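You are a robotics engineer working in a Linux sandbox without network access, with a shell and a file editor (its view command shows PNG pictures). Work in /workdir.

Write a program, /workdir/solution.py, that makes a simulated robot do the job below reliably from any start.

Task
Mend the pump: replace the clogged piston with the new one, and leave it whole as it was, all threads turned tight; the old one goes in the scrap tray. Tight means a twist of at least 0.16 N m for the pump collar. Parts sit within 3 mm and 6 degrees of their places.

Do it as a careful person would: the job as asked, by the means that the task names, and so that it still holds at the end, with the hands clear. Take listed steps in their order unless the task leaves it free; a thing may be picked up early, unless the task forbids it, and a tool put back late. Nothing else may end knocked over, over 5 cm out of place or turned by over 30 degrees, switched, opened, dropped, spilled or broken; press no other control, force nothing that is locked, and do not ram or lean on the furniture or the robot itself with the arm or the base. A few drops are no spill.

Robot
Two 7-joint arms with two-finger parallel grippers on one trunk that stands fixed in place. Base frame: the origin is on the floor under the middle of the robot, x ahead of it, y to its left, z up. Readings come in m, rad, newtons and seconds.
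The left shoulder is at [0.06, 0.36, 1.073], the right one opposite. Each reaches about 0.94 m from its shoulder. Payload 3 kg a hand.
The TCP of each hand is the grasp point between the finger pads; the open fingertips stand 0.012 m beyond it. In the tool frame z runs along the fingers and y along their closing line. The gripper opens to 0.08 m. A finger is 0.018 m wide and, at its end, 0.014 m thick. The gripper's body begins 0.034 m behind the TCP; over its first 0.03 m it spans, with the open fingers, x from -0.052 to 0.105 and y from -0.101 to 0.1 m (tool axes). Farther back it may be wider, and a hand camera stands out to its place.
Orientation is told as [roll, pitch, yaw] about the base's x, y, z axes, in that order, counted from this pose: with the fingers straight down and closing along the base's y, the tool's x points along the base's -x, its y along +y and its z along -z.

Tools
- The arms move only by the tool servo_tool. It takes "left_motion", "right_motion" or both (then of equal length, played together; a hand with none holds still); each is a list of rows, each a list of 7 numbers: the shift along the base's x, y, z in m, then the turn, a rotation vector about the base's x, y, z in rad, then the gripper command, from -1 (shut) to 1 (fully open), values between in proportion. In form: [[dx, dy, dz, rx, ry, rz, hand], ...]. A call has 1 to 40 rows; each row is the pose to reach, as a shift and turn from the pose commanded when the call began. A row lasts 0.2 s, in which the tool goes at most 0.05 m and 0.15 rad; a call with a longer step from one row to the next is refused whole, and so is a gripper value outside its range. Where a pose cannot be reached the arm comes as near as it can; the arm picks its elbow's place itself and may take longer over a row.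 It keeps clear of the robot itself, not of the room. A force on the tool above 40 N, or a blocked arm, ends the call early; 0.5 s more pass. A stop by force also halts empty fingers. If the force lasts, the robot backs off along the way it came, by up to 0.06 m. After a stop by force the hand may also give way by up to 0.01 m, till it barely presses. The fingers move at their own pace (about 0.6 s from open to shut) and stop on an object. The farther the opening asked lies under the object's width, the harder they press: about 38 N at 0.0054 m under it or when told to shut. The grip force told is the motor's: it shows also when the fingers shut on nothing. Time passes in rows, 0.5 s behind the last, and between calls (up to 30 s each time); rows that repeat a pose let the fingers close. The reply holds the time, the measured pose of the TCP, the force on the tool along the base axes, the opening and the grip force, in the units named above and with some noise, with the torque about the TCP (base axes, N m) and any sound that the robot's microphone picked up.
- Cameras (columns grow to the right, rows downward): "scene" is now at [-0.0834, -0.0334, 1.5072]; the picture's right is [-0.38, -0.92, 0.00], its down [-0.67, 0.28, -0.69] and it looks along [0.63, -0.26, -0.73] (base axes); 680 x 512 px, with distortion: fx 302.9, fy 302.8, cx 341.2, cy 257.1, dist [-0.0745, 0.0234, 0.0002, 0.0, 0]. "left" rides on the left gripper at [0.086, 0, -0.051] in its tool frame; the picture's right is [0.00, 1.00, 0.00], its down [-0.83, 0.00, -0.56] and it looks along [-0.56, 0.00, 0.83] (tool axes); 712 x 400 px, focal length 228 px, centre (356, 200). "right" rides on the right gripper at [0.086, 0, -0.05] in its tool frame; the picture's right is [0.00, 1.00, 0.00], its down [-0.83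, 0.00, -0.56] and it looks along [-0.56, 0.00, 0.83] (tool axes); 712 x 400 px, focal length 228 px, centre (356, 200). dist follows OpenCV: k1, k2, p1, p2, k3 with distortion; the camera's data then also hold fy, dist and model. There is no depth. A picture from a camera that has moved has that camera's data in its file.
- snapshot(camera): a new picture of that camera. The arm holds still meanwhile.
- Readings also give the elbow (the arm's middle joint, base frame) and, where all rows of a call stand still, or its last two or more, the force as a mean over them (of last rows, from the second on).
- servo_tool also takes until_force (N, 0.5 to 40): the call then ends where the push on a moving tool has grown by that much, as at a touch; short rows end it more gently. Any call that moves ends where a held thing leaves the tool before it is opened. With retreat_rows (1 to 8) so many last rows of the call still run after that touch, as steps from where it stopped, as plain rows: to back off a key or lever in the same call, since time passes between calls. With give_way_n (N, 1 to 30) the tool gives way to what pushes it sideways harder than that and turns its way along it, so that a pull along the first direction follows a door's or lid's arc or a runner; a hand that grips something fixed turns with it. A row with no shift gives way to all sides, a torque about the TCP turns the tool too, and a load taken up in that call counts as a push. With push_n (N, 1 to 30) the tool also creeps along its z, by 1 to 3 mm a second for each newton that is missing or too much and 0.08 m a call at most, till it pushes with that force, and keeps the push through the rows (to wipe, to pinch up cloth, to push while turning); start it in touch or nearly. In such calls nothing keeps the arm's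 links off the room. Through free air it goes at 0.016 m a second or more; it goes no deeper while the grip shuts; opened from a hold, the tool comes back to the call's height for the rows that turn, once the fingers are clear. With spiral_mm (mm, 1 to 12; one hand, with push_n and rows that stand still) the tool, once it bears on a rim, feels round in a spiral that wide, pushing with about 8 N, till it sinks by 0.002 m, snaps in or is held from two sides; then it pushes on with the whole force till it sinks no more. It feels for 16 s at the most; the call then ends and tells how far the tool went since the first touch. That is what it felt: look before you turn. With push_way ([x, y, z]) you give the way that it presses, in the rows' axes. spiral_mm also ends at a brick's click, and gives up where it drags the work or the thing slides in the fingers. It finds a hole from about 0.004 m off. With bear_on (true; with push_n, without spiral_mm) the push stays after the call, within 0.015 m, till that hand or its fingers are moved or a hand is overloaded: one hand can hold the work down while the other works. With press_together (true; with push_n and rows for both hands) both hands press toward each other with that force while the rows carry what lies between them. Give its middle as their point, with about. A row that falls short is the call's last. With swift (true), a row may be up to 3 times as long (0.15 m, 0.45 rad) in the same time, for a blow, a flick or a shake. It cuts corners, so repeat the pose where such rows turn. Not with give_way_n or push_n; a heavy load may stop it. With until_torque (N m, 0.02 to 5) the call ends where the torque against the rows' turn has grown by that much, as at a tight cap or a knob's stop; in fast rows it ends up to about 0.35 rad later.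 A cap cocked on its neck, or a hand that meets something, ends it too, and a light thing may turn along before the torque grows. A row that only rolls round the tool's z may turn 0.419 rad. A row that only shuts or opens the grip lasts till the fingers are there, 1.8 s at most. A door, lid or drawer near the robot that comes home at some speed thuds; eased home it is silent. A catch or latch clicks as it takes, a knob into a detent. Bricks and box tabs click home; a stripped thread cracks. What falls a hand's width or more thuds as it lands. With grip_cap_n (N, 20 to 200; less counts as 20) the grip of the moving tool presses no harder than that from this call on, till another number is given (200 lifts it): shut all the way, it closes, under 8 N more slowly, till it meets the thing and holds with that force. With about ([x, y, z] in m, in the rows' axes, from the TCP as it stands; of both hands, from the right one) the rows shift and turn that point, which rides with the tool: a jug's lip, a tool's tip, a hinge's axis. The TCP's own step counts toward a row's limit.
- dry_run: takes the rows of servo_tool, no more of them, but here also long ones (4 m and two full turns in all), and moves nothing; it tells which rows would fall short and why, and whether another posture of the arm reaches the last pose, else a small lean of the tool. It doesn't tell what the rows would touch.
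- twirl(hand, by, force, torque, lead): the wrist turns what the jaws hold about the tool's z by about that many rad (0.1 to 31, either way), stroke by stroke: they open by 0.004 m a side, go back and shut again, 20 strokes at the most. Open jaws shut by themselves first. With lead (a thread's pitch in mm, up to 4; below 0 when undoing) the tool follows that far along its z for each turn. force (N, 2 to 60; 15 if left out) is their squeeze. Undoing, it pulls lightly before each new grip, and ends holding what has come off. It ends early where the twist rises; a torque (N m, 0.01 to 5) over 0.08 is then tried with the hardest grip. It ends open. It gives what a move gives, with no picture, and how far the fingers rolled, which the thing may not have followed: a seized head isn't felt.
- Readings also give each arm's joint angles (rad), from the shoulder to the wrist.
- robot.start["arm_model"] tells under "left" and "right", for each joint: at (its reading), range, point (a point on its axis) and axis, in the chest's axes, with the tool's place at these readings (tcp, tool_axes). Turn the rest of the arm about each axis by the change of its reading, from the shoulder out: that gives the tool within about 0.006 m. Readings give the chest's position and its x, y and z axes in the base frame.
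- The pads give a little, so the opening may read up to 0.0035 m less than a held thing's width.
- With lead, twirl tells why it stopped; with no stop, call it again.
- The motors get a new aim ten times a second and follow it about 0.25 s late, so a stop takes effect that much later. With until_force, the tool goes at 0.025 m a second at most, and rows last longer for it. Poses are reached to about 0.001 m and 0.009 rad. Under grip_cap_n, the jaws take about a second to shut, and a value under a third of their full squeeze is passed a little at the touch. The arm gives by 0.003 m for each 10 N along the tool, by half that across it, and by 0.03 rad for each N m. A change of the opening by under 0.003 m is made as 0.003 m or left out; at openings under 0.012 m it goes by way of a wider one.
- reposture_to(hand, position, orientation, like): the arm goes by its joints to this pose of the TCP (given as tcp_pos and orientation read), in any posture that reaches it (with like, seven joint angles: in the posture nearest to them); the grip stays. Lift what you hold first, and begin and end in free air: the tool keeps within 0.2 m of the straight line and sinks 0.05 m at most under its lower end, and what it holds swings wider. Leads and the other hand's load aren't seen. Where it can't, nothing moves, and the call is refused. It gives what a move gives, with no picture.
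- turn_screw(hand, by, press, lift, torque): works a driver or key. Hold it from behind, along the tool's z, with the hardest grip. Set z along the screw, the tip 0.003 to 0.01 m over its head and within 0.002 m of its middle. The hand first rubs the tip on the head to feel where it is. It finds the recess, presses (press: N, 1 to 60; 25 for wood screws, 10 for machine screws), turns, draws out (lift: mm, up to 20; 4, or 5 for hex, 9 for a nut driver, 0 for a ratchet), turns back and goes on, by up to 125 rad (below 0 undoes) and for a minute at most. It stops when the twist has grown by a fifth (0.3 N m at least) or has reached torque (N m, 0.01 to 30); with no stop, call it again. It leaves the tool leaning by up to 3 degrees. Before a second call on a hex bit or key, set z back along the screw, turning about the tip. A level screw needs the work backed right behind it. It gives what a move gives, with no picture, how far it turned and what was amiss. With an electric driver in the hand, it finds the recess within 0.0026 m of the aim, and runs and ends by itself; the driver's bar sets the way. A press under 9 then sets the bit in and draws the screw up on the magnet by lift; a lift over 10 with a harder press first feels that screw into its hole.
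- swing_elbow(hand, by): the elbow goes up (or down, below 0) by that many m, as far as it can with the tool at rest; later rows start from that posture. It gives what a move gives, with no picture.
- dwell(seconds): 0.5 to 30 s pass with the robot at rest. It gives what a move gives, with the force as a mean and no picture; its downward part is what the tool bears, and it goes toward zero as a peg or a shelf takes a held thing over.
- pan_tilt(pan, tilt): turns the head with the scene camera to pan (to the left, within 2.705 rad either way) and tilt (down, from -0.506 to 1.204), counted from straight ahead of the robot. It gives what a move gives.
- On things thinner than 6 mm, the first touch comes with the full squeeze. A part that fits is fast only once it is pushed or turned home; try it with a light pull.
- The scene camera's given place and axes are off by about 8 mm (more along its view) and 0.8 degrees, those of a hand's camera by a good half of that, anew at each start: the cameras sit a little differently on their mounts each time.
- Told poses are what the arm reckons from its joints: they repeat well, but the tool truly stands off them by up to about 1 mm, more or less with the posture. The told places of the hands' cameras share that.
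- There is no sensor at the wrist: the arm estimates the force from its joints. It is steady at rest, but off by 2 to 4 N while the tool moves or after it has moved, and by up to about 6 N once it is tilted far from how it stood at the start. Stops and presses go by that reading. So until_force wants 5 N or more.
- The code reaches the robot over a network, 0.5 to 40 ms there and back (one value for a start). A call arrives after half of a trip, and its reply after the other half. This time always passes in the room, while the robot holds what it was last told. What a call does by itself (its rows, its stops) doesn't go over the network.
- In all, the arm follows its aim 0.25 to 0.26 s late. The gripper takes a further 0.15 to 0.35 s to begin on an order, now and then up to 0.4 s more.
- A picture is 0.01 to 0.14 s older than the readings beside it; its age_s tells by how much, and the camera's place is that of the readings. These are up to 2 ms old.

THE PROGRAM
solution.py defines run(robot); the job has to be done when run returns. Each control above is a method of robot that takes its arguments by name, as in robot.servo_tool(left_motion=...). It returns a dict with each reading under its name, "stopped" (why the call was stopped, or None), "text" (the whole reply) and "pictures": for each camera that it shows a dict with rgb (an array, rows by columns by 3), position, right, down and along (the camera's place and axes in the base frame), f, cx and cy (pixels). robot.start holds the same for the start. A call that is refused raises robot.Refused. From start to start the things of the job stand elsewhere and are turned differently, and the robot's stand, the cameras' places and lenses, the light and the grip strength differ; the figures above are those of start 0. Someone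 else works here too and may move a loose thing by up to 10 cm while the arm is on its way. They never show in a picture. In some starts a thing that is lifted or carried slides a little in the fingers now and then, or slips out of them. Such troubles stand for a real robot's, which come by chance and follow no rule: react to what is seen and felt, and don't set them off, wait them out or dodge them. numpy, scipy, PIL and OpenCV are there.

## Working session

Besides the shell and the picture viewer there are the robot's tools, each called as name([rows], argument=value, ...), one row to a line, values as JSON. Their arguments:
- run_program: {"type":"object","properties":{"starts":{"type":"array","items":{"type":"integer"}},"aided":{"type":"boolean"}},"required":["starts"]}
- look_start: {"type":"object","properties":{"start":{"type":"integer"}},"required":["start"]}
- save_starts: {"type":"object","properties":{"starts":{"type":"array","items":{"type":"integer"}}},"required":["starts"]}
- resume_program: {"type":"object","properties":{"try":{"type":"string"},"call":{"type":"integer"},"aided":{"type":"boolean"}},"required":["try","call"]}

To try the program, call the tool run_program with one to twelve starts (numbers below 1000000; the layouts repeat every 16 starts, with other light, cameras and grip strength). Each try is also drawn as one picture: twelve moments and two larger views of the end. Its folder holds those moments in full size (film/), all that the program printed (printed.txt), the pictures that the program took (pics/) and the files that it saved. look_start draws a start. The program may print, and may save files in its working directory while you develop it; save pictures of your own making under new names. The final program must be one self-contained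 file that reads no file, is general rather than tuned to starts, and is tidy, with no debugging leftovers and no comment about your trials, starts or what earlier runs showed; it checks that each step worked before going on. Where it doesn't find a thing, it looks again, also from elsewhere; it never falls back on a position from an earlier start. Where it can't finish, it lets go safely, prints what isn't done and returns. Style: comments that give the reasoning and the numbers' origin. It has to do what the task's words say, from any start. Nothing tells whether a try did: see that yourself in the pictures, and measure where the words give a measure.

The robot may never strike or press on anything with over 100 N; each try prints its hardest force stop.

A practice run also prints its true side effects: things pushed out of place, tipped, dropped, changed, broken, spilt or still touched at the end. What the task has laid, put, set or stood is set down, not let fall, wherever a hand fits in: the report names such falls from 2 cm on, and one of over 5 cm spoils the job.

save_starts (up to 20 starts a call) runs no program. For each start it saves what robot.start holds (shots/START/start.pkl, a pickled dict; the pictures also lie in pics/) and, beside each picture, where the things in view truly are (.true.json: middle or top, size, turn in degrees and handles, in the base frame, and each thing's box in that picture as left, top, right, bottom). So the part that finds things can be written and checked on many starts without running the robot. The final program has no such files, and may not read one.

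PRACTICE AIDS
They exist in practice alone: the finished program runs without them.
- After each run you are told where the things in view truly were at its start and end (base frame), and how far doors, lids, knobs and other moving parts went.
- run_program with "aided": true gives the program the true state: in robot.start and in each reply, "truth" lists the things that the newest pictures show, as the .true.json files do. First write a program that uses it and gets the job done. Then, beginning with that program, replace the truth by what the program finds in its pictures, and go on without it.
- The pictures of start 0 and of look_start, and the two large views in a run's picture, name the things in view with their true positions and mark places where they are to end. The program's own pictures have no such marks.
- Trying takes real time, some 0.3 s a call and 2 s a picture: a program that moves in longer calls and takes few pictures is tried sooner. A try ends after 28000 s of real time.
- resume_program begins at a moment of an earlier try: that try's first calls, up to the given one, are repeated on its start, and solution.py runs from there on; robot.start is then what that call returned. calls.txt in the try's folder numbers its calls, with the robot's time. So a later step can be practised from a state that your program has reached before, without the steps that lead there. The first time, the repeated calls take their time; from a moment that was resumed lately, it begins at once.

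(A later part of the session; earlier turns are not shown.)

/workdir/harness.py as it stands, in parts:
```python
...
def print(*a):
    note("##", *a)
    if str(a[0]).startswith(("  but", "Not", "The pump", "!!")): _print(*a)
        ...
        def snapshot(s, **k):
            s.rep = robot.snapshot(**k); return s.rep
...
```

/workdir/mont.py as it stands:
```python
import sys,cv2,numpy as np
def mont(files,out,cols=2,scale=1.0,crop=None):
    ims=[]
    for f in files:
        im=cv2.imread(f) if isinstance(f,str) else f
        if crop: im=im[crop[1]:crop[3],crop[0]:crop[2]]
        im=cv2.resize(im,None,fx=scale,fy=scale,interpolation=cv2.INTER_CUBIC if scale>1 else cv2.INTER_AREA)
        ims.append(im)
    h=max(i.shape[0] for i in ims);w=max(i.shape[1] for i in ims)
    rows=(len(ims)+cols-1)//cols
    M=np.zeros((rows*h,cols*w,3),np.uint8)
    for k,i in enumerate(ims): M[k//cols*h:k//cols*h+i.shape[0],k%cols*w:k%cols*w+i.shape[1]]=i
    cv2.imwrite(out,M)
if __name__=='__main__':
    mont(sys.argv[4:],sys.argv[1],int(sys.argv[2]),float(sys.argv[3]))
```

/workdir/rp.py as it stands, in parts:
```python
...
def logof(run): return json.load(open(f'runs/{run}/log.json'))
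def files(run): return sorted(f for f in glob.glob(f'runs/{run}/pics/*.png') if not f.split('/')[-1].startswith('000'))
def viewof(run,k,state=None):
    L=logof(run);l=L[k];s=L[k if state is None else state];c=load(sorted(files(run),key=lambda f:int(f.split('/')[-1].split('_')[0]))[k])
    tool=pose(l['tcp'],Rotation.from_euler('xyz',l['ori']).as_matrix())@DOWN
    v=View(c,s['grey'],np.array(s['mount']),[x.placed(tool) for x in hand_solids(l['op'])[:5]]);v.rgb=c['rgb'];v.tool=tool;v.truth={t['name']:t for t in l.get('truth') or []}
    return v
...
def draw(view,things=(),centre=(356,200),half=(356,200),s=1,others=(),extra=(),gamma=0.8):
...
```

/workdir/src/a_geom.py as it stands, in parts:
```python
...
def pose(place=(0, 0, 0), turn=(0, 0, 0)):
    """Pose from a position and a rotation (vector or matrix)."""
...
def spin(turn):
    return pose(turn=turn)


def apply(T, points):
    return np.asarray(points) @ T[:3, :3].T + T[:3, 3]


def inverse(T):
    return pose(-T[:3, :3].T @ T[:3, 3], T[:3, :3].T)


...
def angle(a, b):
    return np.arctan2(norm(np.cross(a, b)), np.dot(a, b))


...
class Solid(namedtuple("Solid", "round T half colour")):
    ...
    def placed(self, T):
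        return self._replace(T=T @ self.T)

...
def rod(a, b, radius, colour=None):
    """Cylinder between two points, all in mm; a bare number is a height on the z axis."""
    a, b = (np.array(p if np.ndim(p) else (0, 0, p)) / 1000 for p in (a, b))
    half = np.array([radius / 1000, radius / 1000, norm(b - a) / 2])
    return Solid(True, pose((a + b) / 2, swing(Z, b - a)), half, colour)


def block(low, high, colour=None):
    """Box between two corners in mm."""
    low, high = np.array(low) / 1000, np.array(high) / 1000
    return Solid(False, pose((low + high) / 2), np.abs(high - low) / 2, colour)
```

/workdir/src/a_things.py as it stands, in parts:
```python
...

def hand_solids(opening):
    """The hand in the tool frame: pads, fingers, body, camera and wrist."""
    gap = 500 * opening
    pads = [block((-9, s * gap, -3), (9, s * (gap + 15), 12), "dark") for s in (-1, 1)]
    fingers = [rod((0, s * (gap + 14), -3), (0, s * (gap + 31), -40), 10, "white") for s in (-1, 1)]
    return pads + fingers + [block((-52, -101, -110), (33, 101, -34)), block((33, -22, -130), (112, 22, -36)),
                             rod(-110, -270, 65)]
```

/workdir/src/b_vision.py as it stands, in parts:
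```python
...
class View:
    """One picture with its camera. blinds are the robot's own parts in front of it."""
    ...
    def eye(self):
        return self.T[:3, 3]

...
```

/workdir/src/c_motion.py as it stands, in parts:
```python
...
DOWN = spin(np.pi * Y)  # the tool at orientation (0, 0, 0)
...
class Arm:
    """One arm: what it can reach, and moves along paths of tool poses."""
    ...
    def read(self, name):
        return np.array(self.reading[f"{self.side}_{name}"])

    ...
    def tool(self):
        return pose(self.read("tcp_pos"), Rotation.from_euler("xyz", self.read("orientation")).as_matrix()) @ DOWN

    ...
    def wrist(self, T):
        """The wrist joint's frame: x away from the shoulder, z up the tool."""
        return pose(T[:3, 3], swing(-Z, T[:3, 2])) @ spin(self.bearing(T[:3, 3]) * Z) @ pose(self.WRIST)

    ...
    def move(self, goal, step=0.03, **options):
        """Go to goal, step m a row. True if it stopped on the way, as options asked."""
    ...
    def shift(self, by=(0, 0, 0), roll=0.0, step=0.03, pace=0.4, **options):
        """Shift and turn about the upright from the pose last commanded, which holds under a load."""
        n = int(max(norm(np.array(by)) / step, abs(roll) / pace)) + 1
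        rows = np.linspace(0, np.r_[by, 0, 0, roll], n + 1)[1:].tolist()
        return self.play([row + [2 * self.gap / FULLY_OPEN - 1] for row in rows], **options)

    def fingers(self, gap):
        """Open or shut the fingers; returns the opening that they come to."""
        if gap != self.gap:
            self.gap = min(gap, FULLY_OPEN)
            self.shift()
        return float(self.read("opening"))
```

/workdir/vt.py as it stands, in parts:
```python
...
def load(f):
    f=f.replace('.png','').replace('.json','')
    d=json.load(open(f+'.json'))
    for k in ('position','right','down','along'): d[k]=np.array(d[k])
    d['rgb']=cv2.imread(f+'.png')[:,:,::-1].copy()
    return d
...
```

View /workdir/v/a.png

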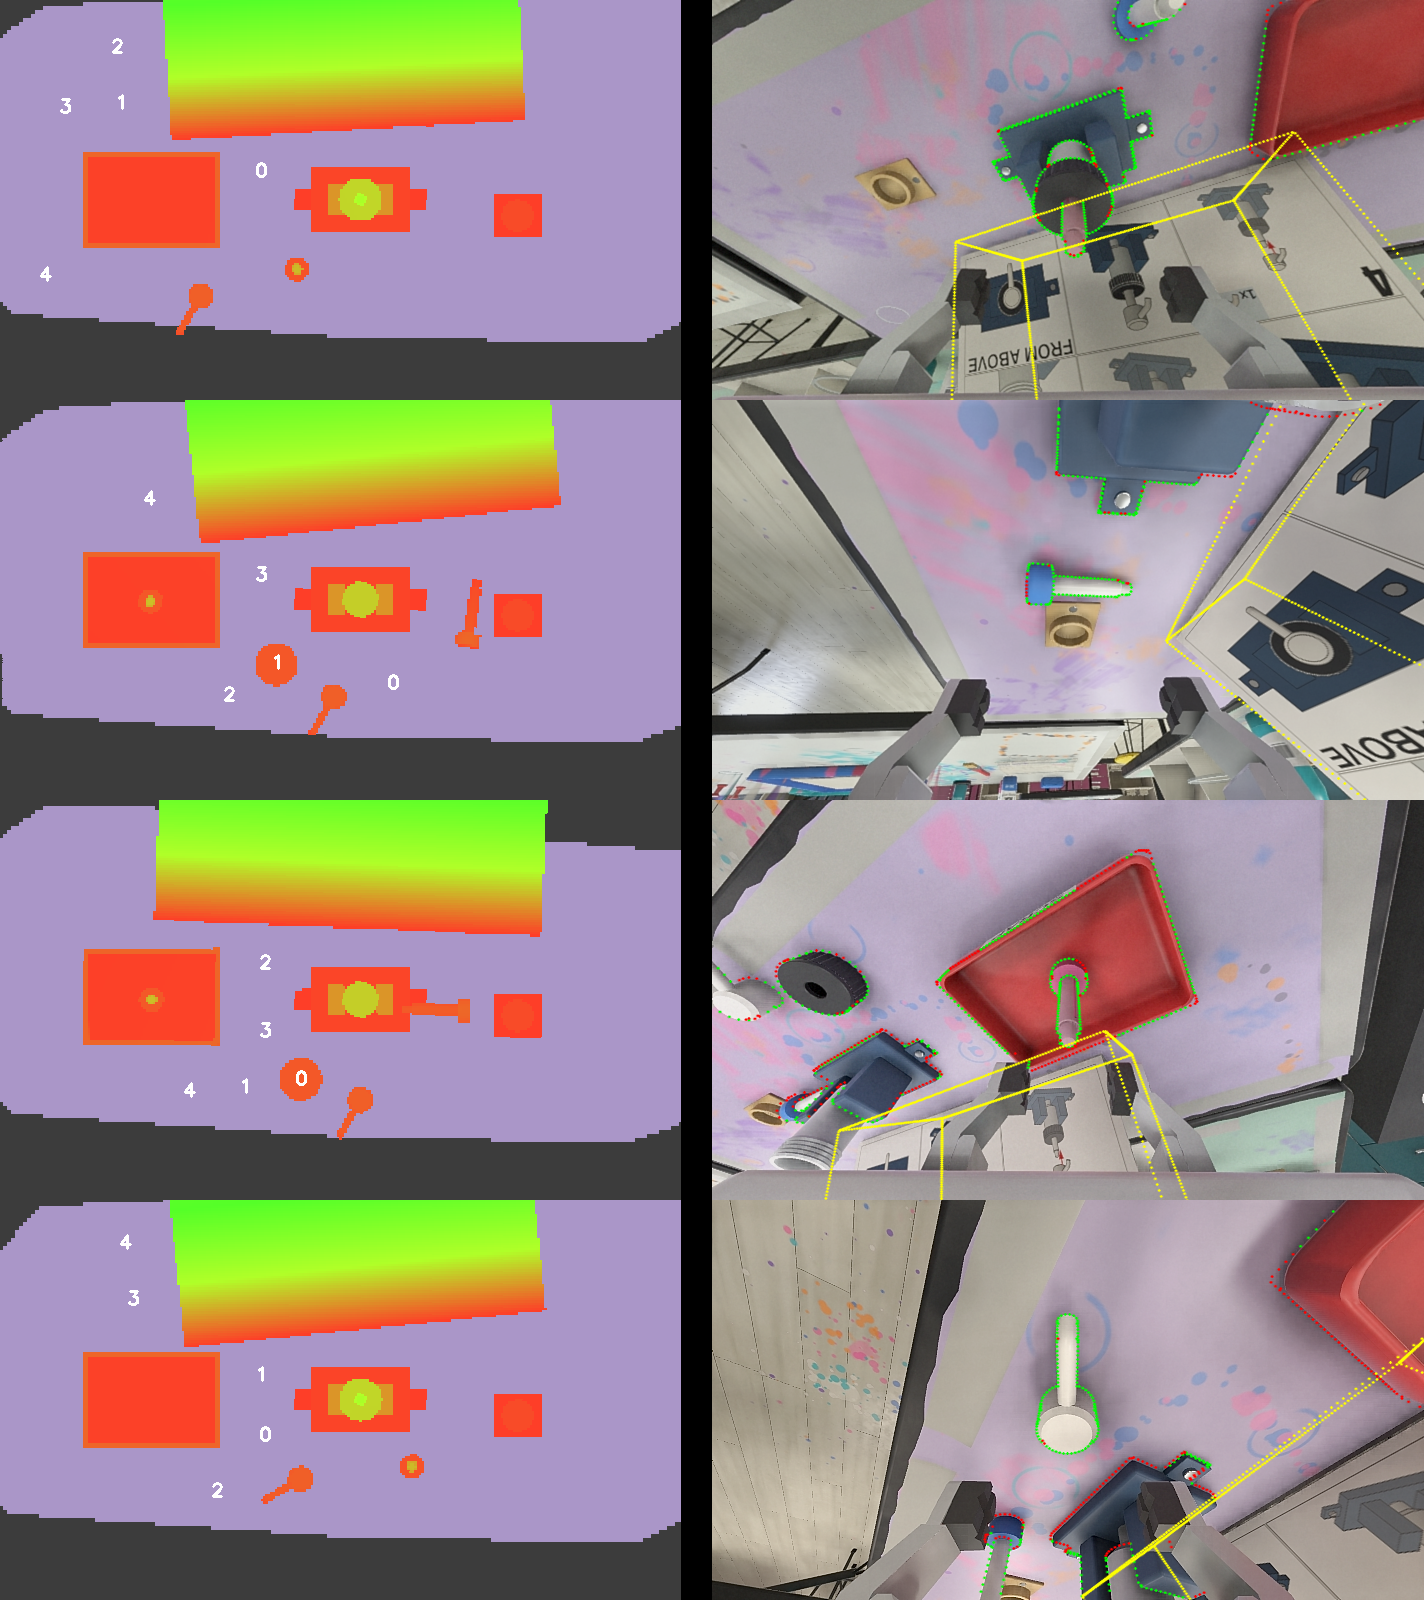

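```bash
cd /workdir; cat > t14.py <<'E'
exec(open('rp.py').read())
NM={'head':'pump head','collar':'pump collar','clogged piston':'clogged piston','new piston':'new piston'}
MID={'head':(.02,0,.012),'collar':(0,0,.01),'clogged piston':(0,0,.0425),'new piston':(0,0,.0425)}
for run,ks in (('017_start12',range(17,23)),('017_start8',(24,25,26,29,30,34,39,40))):
    L=logof(run);C=np.array([t for t in L[9]['truth'] if t['name']=='pump collar'][0]['centre']);off=np.array(L[10]['things']['holder'])[:3,3]-np.r_[C[:2],.74];off[2]=0
    for k in ks:
        l=L[k];t=[t for t in l['truth'] if t['name']==NM[l['held']]][0];tool=pose(l['tcp'],Rotation.from_euler('xyz',l['ori']).as_matrix())@DOWN
        T=tool@inverse(np.array(l['grip']))
        print(run,k,l['held'],'true-believed (tool axes)',1000*(np.array(t['centre'])+off-apply(T,MID[l['held']]))@tool[:3,:3],'tilt true',t['tilt'],'bel %.1f'%np.degrees(angle(T[:3,2],Z)))
ims=[draw(viewof('017_start12',k),(),(356,230),(170,170),1.3) for k in (17,18,19)]+[draw(viewof('017_start8',k),(),(356,230),(170,170),1.3) for k in (24,25,39)]
mont(ims,'v/a.png',3)
E
python3 t14.py
cat > solution.py <<'E'
exec(open('/dev/null').read())
E
cat src/a_geom.py src/a_things.py src/c_motion.py > solution.py; cat >> solution.py <<'E'
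import json
def run(robot):
    R,L=Arm(robot,'right'),Arm(robot,'left')
    L.shift((1.2-L.tool[2,3])*Z);L.shift((0.4,0.35,1.2)-L.tool[:3,3])
    R.shift((1.25-R.tool[2,3])*Z)
    R.move(pose((0.5,-0.2,1.25))@DOWN)
    # left camera looks level along -y
    L.reading=R.reading
    T=pose((0.5,0.14,1.25))@spin(-np.pi/2*Z)@spin(-0.97*Y)@DOWN
    L.YAWS=(-3.14,3.14);L.move(T);print(L.reading['text'][:300])
    log=[]
    for yaw in (0,np.pi/2,np.pi,-np.pi/2):
        R.reading=L.reading
        R.move(pose((0.5,-0.2,1.25),yaw*Z)@DOWN)
        if yaw==np.pi/2: R.fingers(0.03)
        robot.snapshot(camera='left');log.append((R.tool.tolist(),float(R.read('opening'))));L.reading=R.reading
    R.move(pose((0.5,-0.2,1.25))@spin(1.4*X)@DOWN);robot.snapshot(camera='left');log.append((R.tool.tolist(),float(R.read('opening'))))
    json.dump(log,open('hand.json','w'))
E
```

```text
017_start12 17 clogged piston true-believed (tool axes) [-16.98   0.09  13.43] tilt true 33 bel 0.1
017_start12 18 clogged piston true-believed (tool axes) [-4.28  0.62 16.52] tilt true 8 bel 0.3
017_start12 19 clogged piston true-believed (tool axes) [-0.38 -0.24  8.68] tilt true 6 bel 0.2
017_start12 20 clogged piston true-believed (tool axes) [-0.46 -0.59  8.48] tilt true 6 bel 0.5
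017_start12 21 clogged piston true-believed (tool axes) [-0.05 -0.21  8.24] tilt true 5 bel 0.4
017_start12 22 clogged piston true-believed (tool axes) [ 1.75 -0.1   0.96] tilt true 0 bel 0.3
017_start8 24 collar true-believed (tool axes) [-1.29  0.12  2.  ] tilt true 0 bel 0.2
017_start8 25 collar true-believed (tool axes) [-0.87 -0.8   3.55] tilt true 3 bel 0.2
017_start8 26 collar true-believed (tool axes) [-0.05  0.16  4.2 ] tilt true 7 bel 0.3
017_start8 29 collar true-believed (tool axes) [ 0.29 -0.11  2.1 ] tilt true 1 bel 0.3
017_start8 30 collar true-believed (tool axes) [-1.06  0.1   3.89] tilt true 3 bel 0.0
017_start8 34 collar true-believed (tool axes) [-0.74 -0.67  1.5 ] tilt true 0 bel 0.2
017_start8 39 head true-believed (tool axes) [ 0.85 -0.25  2.7 ] tilt true 0 bel 0.2
017_start8 40 head true-believed (tool axes) [0.03 0.25 3.53] tilt true 0 bel 0.2
```

View /workdir/v/a.png

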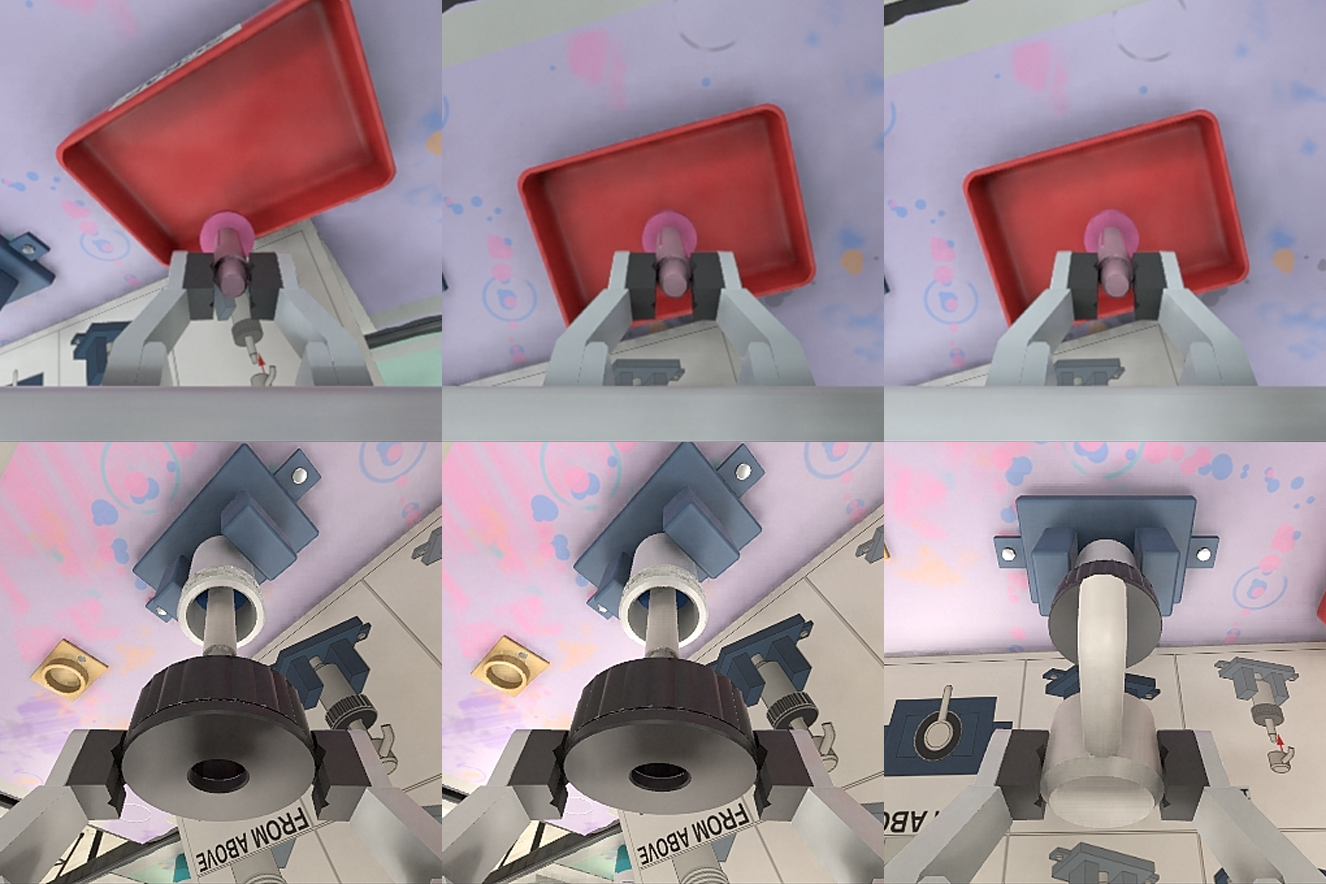

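run_program(starts=[0], aided=true)

```text
start 0: the program ran to its end; ended at 37 s after 18 calls; force stops 0; side effects: none; picture: runs/018_start0/film.png
truly, at the start (base frame, m): new piston middle [0.851, -0.356, 0.782], turned -106.0 degrees; pump collar middle [0.75, -0.21, 0.834], turned 0.0 degrees; pump head middle [0.75, -0.23, 0.884], turned 0.0 degrees; clogged piston middle [0.75, -0.21, 0.84], turned 0.0 degrees; scrap top [0.49, -0.21, 0.744], turned 0.0 degrees; leaflet middle [0.671, -0.022, 0.873], turned 1.0 degrees; scrap tray middle [0.49, -0.21, 0.755], turned 0.0 degrees; leaflet middle [0.705, 0.201, 0.873], turned -180.0 degrees
truly, at the end (base frame, m): new piston middle [0.851, -0.356, 0.782], turned -106.0 degrees; pump collar middle [0.75, -0.21, 0.834], turned 0.0 degrees; pump head middle [0.75, -0.23, 0.884], turned 0.0 degrees; clogged piston middle [0.75, -0.21, 0.84], turned 0.0 degrees; scrap top [0.49, -0.21, 0.744], turned 0.0 degrees
time_s: 13.3
left_tcp_pos: [0.4999, 0.1401, 1.2508]
left_orientation: [0.002, -0.972, -1.573]
left_contact_force: [0.3, -0.7, 1.9]
left_wrist_torque: [0.04, -0.21, -0.09]
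left_opening: 0.0801
left_gripper_force: 0.1
left_joint angles: [1.14, -0.571, -0.771, 2.248, 0.602, 0.993, -1.45]
left_elbow: [0
```

```bash
cd /workdir; cat > t15.py <<'E'
exec(open('rp.py').read())
H=json.load(open('runs/018_start0/hand.json'));ims=[]
for (T,op),f in zip(H,files('018_start0')):
    c=load(f);v=View(c,np.zeros(3),np.eye(4),[]);v.rgb=c['rgb'];T=np.array(T)
    ims.append(draw(v,(),apply(T,(0,0,-.09)),(115,120),2.9,extra=[s.placed(T) for s in hand_solids(op)]))
mont(ims[:3]+ims[4:],'v/a.png',2)
print([l['op'] for l in logof('017_start12')[16:23]])
E
python3 t15.py
```

```text
[0.038, 0.0125, 0.0125, 0.0125, 0.0125, 0.0125, 0.0125]
```

View /workdir/v/a.png

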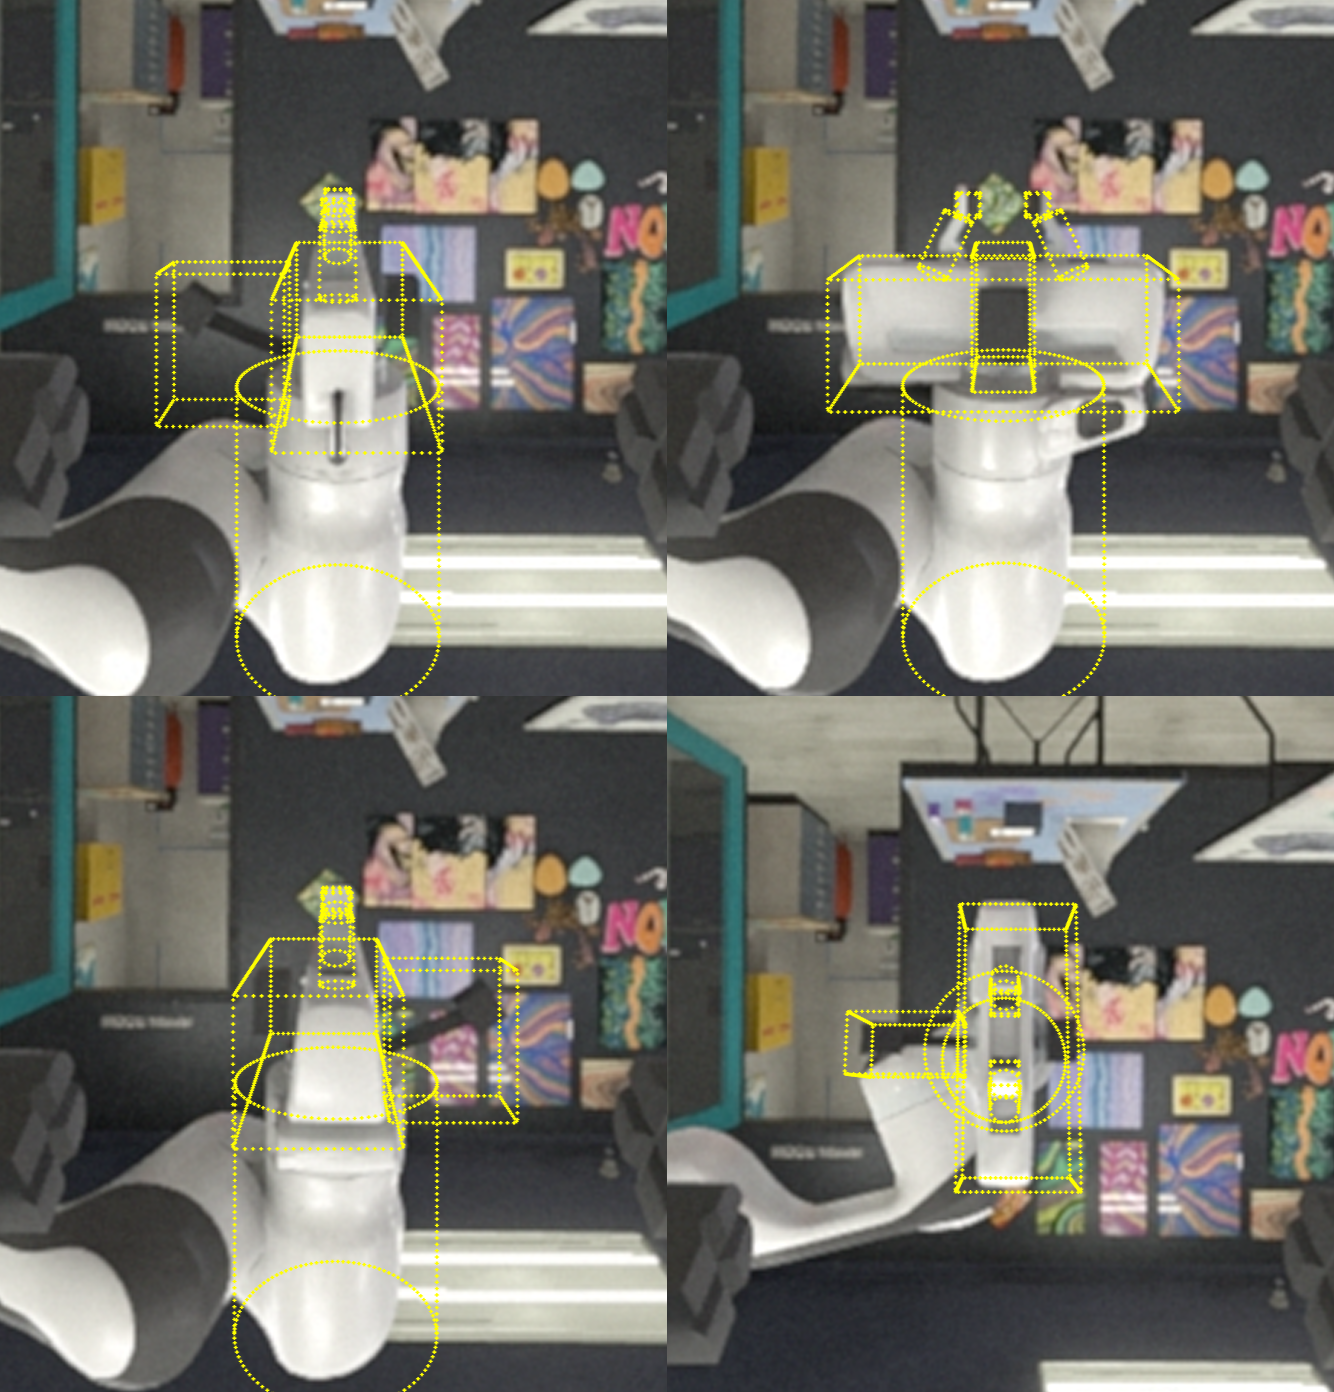

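```bash
cd /workdir; python3 - <<'E'
p='src/a_things.py';s=open(p).read()
i=s.index('def hand_solids')
s=s[:i]+'''def hand_solids(opening):
    """The hand in the tool frame: pads, fingers, palm, back, camera, its bracket, its counterpart and wrist."""
    gap = 500 * opening
    pads = [block((-9, s * gap, -3), (9, s * (gap + 15), 12), "dark") for s in (-1, 1)]
    fingers = [rod((0, s * (gap + 14), -3), (0, s * (gap + 31), -40), 10, "white") for s in (-1, 1)]
    return pads + fingers + [block((-22, -101, -60), (22, 101, -34)), block((-32, -104, -135), (32, 104, -60)),
                             block((64, -22, -75), (108, 22, -34)), block((32, -20, -105), (85, 20, -58)),
                             block((-53, -35, -100), (-22, 35, -44)), rod(-100, -260, 52)]
'''
open(p,'w').write(s)
E
cat > t15.py <<'E'
exec(open('rp.py').read())
H=json.load(open('runs/018_start0/hand.json'));ims=[]
for (T,op),f in zip(H,files('018_start0')):
    c=load(f);v=View(c,np.zeros(3),np.eye(4),[]);v.rgb=c['rgb'];T=np.array(T)
    ims.append(draw(v,(),apply(T,(0,0,-.06)),(70,55),5,extra=[s.placed(T) for s in hand_solids(op)[4:9]] if len(ims) in (0,2) else [],gamma=.6))
mont([ims[0],ims[2],ims[3],ims[4]],'v/a.png',2)
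E
python3 t15.py
```

```text
(no output)
```

View /workdir/v/a.png

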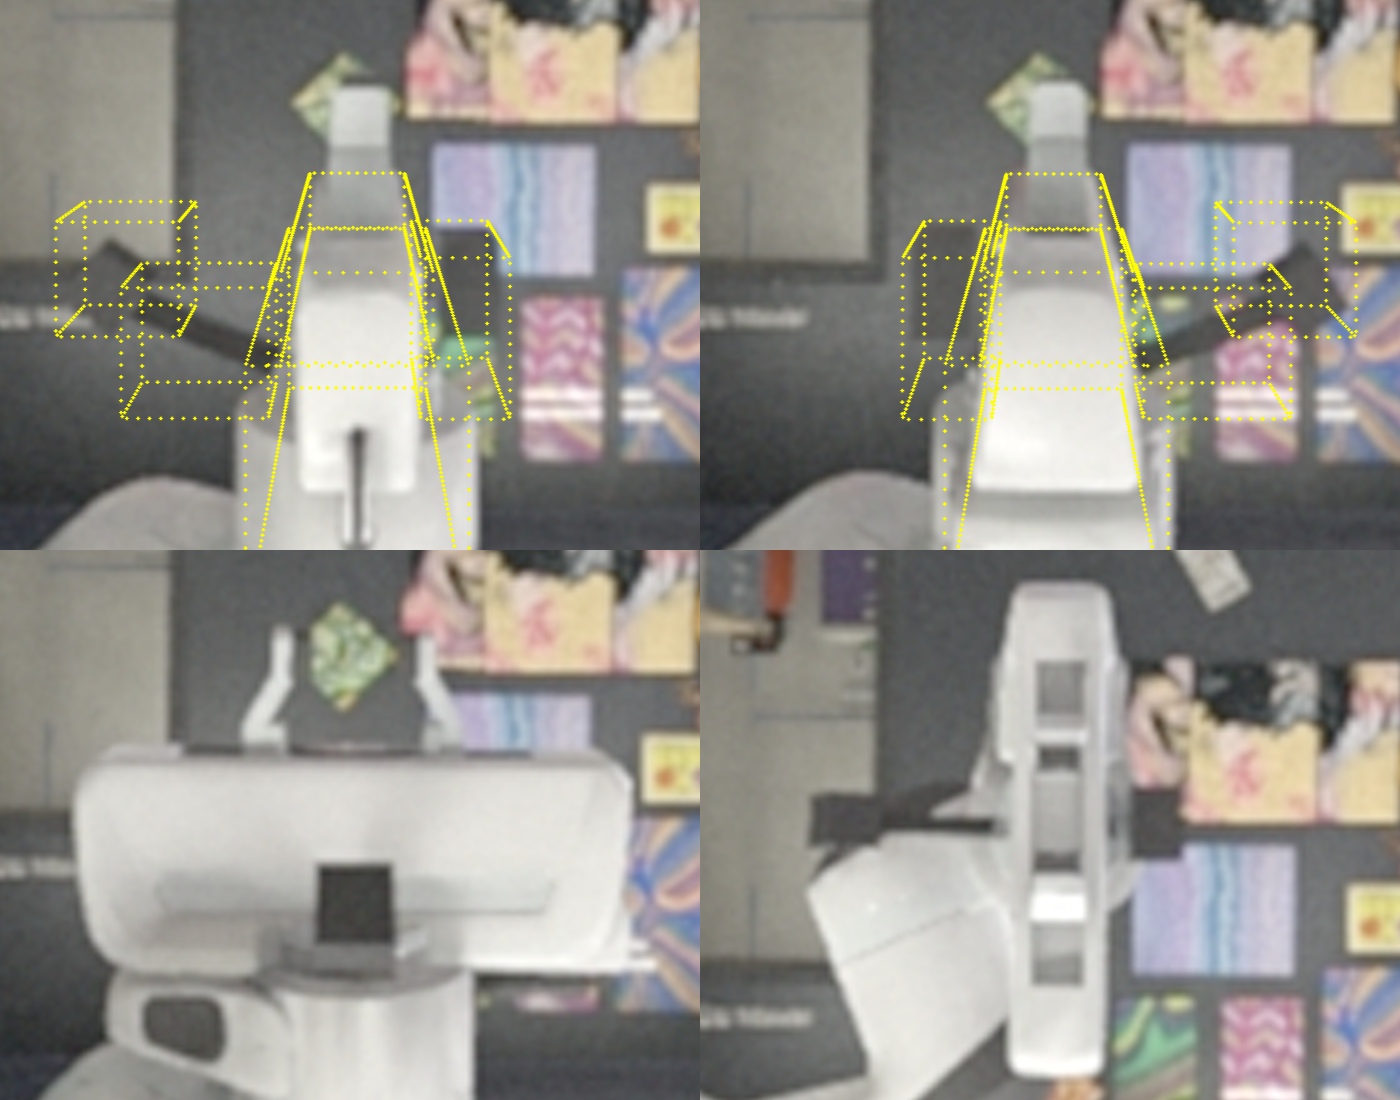

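```bash
cd /workdir && ls && wc -l src/* && cat build.sh && cat src/a_geom.py src/a_things.py
```

```text
ba.py
build.sh
d0.pkl
ds.py
dv.py
e1.py
e2.py
e2base.py
e3.py
harness.py
lib.py
m1.py
m2.py
mont.py
notes.py
pics
rp.py
runs
shots
solution.py
src
src_v1
start0
t1.py
t10.py
t11.py
t12.py
t13.py
t14.py
t15.py
t2.py
t3.py
t4.py
t5.py
t6.py
t7.py
t8.py
t9.py
v
vt.py
  148 src/a_geom.py
  101 src/a_things.py
  323 src/b_vision.py
  164 src/c_motion.py
  215 src/d_scene.py
  181 src/e_hand.py
  256 src/f_job.py
 1388 total
#!/bin/bash
# dev build: sources + harness (+ optional fault file)
cat src/a_geom.py src/a_things.py src/b_vision.py src/c_motion.py src/d_scene.py src/e_hand.py src/f_job.py harness.py $1 > solution.py
python3 -c "import ast;ast.parse(open('solution.py').read())" && python3 -m pyflakes solution.py 2>/dev/null
from collections import namedtuple
from functools import lru_cache
from itertools import product

import cv2
import numpy as np
from scipy import ndimage
from scipy.spatial.transform import Rotation

# ----------------------------------------------------------------------------
# Geometry. A pose is a 4x4 matrix; lengths are in m, angles in rad.
# ----------------------------------------------------------------------------
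X, Y, Z = np.eye(3)


def pose(place=(0, 0, 0), turn=(0, 0, 0)):
    """Pose from a position and a rotation (vector or matrix)."""
    turn = np.asarray(turn, float)
    T = np.eye(4)
    T[:3, :3] = turn if turn.ndim == 2 else cv2.Rodrigues(turn)[0]
    T[:3, 3] = place
    return T


def spin(turn):
    return pose(turn=turn)


def apply(T, points):
    return np.asarray(points) @ T[:3, :3].T + T[:3, 3]


def inverse(T):
    return pose(-T[:3, :3].T @ T[:3, 3], T[:3, :3].T)


def rotvec(T):
    return Rotation.from_matrix(T[:3, :3]).as_rotvec()


def norm(v):
    return np.linalg.norm(v, axis=-1)


def angle(a, b):
    return np.arctan2(norm(np.cross(a, b)), np.dot(a, b))


def swing(a, b):
    """Rotation vector of the shortest turn that takes direction a to b."""
    axis = np.cross(a, b)
    return angle(a, b) * (axis / norm(axis) if norm(axis) > 1e-9 else X)


def heading(v):
    return np.arctan2(v[1], v[0])


def wrap(a):
    return (a + np.pi) % (2 * np.pi) - np.pi


def nudged(T, shift=(0, 0, 0), turn=(0, 0, 0)):
    """T shifted along, and turned about its own origin round, the base axes."""
    return pose(T[:3, 3] + shift, spin(turn)[:3, :3] @ T[:3, :3])


def raised(T, by):
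    return nudged(T, by * Z)


def grid(*axes):
    return np.stack(np.meshgrid(*axes, indexing="ij"), -1).reshape(-1, len(axes))


class Solid(namedtuple("Solid", "round T half colour")):
    """A cylinder along its own z (round) or a box, with its half sizes."""

    def placed(self, T):
        return self._replace(T=T @ self.T)

    def entry(self, origin, rays):
        """How far along each ray the solid begins; infinite for a miss."""
        o, d = apply(inverse(self.T), origin), rays @ self.T[:3, :3] + 1e-12
        a, b = (-self.half - o) / d, (self.half - o) / d
        near, far = np.minimum(a, b).max(1), np.maximum(a, b).min(1)
        if self.round:
            dd, od = d[:, 0] ** 2 + d[:, 1] ** 2, d[:, :2] @ o[:2]
            square = od ** 2 - dd * (o[:2] @ o[:2] - self.half[0] ** 2)
            root = np.sqrt(np.maximum(square, 0))
            near, far = np.maximum(near, (-od - root) / dd), np.minimum(far, (-od + root) / dd)
        return np.where((near < far) & (near > 0), near, np.inf)

    def distance(self, points):
        """Distance of points from the surface, negative inside."""
        q = np.abs(apply(inverse(self.T), points))
        if self.round:
            q = np.stack([np.hypot(q[..., 0], q[..., 1]), q[..., 2]], -1) - self.half[1:]
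        else:
            q = q - self.half
        return norm(np.maximum(q, 0)) + np.minimum(q.max(-1), 0)

    def skin(self, step):
        """Points all over the surface."""
        points = grid(*[np.linspace(-h, h, int(2 * h / step) + 2) for h in self.half])
        if self.round:
            points[:, :2] *= self.half[0] / np.maximum(norm(points[:, :2]), self.half[0])[:, None]
        points = apply(self.T, points)
        return points[self.distance(points) > -1e-6]

    def edges(self, eye, step):
        """Points and tangents on all lines that can form the outline seen from eye."""
        points, tangents = [], []

        def line(middle, k):
            n = max(2, int(2 * self.half[k] / step))
            along = ((np.arange(n) + 0.5) / n * 2 - 1) * self.half[k]
            points.append(middle + np.outer(along, np.eye(3)[k]))
            tangents.append(np.tile(np.eye(3)[k], (n, 1)))

        if self.round:
            r, _, h = self.half
            a = np.linspace(0, 2 * np.pi, max(8, int(2 * np.pi * r / step)), endpoint=False)
            for z in (-h, h):
                points.append(np.stack([r * np.cos(a), r * np.sin(a), z + 0 * a], 1))
                tangents.append(np.stack([-np.sin(a), np.cos(a), 0 * a], 1))
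            e = apply(inverse(self.T), eye)
            if norm(e[:2]) > r:
                for a in heading(e) + np.array([-1, 1]) * np.arccos(r / norm(e[:2])):
                    line(r * np.array([np.cos(a), np.sin(a), 0]), 2)
        else:
            for k in range(3):
                for signs in ((0, 1, 1), (0, 1, -1), (0, -1, 1), (0, -1, -1)):
                    line(np.roll(signs, k) * self.half, k)
        return apply(self.T, np.vstack(points)), np.vstack(tangents) @ self.T[:3, :3].T


def rod(a, b, radius, colour=None):
    """Cylinder between two points, all in mm; a bare number is a height on the z axis."""
    a, b = (np.array(p if np.ndim(p) else (0, 0, p)) / 1000 for p in (a, b))
    half = np.array([radius / 1000, radius / 1000, norm(b - a) / 2])
    return Solid(True, pose((a + b) / 2, swing(Z, b - a)), half, colour)


def block(low, high, colour=None):
    """Box between two corners in mm."""
    low, high = np.array(low) / 1000, np.array(high) / 1000
    return Solid(False, pose((low + high) / 2), np.abs(high - low) / 2, colour)


# ----------------------------------------------------------------------------
# The things of the job and the hand. Sizes (mm) are the parts' own, measured
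# from close pictures; each thing's origin is the middle of its underside.
# ----------------------------------------------------------------------------
def freedom(shift, turn, axes=np.eye(4)):
    """How far a pose may be off (one sigma), along and about the given axes."""
    return np.kron(np.eye(2), axes[:3, :3]) * np.r_[np.ones(3) * shift, np.ones(3) * turn]


class Thing:
    """A rigid thing: solids in its own frame, and its pose T while that is known.

    The first solid is the one that it is looked for by. rests are the ways it
    can lie on a flat top, each as (lean of its axis, turn about that axis).
    hole is the height of the face that has a hole in its middle.
    """

    def __init__(self, name, solids, rests=((0, 0),), hole=None, T=None):
        self.name, self.solids, self.rests, self.hole, self.T = name, solids, rests, hole, T
        self.skin = np.vstack([s.skin(0.006) for s in solids])

    def placed(self, T=None):
        return [s.placed(self.T if T is None else T) for s in self.solids]

    def middle(self):
        return apply(self.T, self.skin.mean(0))

    def resting(self, place, way, rest=(0, 0)):
        """Its pose when it rests on a top with its middle over place, turned by way."""
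        turn = spin(way * Z) @ spin(rest[0] * Y) @ spin(rest[1] * Z)
        x, y, _ = apply(turn, self.solids[-1].T[2, 3] / 2 * Z)
        return nudged(turn, place - (x, y, apply(turn, self.skin)[:, 2].min()))

    def leeway(self, shift, turn):
        """Freedom of a resting thing: along and round on the top, hardly up or over."""
        tipped = 0.005 if abs(self.T[2, 2]) > 0.999 else 0.08
        return freedom((shift, shift, 0.0005 + 0.03 * tipped), (tipped, tipped, turn))


class Part(Thing):
    """A part of the pump, taken across its axis at one of holds (heights on the axis).

    seat is the height of its underside over the table in the whole pump.
    """

    def __init__(self, name, solids, rests, hole, width, holds, seat):
        super().__init__(name, solids, rests, hole)
        self.width, self.holds, self.seat = width, holds, seat
        self.round = all(norm(s.T[:2, 3]) < 1e-6 for s in solids)
        self.gap = round(width + 0.024, 3)  # the fingers' opening to take it or let it go

    def spins(self, T):
        """Poses that look the same as T; the first has its y axis level."""
        if not self.round:
            return [T]
        level = heading(T[2]) + np.pi if abs(T[2, 2]) < 0.999 else 0
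        return [T @ spin((level + a) * Z) for a in np.arange(24) * np.pi / 12]


def piston(name, foot, stem):
    solids = [rod(0, 15, 15.1, foot), rod(15, 73, 7.1, stem), rod(73, 83.8, 5, stem), rod(83.8, 85, 3.8, stem)]
    # Lying, it rests on foot and tip, so its axis dips by 6 degrees.
    return Part(name, solids, ((0, 0), (1.68, 0)), None, 0.0142, (0.063, 0.045, 0.028), 0.058)


def collar():
    solids = [rod(0, 17, 26.3, "dark"), rod(17, 20, 26.7, "dark")]
    return Part("collar", solids, ((0, 0), (np.pi, 0), (np.pi / 2, 0)), 0.0185, 0.053, (0.020, 0.010, 0.003), 0.0835)


def head():
    """The spout points along x; with the head on its side, the spout's end touches the table too."""
    solids = [rod(0, 20.8, 16.1, "white"), rod((10, 0, 17), (47, 0, 17), 4.5, "white"),
              rod((46, 0, 17), (52.2, 0, 8), 4.5, "white"), rod(20.8, 24, 13.6, "white")]
    rests = (0, 0), (np.pi, 0), (np.pi / 2, 1.33), (np.pi / 2, -1.33)
    return Part("head", solids, rests, 0, 0.0322, (0.0155, 0.008), 0.132)


HOLDER = [block((-60.7, -40.5, 0), (60.7, 40.5, 6), "navy"), block((-82.6, -12.3, 0), (82.6, 12.3, 1.5), "navy"),
          block((21, -20.3, 6), (41.6, 20.3, 59.5), "navy"), block((-41.6, -20.3, 6), (-21, 20.3, 59.5), "navy"),
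          rod(32, 87, 20.4, "white"), rod(87, 97.5, 22.2, "white")]
TRAY = [block((-82, -56, 0), (82, 56, 4), "red"),
        block((-85, -60, 4), (85, -54, 28), "red"), block((-85, 54, 4), (85, 60, 28), "red"),
        block((-85, -54, 4), (-79, 54, 28), "red"), block((79, -54, 4), (85, 54, 28), "red")]
CUP = [rod(2, 11, 20, "brass"), block((-30, -26, 0), (30, 26, 2), "brass")]

RIM, PISTON_LENGTH, COLLAR_HEIGHT, TRAY_FLOOR = 0.1005, 0.085, 0.020, 0.004  # in m, like all below
PITCH = 0.003  # of the collar's right-hand thread, which takes three turns
PALM, FULLY_OPEN = 0.034, 0.08  # from the robot's data sheet


def hand_solids(opening):
    """The hand in the tool frame: pads, fingers, palm, back, camera, its bracket, its counterpart and wrist."""
    gap = 500 * opening
    pads = [block((-9, s * gap, -3), (9, s * (gap + 15), 12), "dark") for s in (-1, 1)]
    fingers = [rod((0, s * (gap + 14), -3), (0, s * (gap + 31), -40), 10, "white") for s in (-1, 1)]
    return pads + fingers + [block((-22, -101, -60), (22, 101, -34)), block((-32, -104, -135), (32, 104, -60)),
                             block((64, -22, -75), (108, 22, -34)), block((32, -20, -105), (85, 20, -58)),
                             block((-53, -35, -100), (-22, 35, -44)), rod(-100, -260, 52)]
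```

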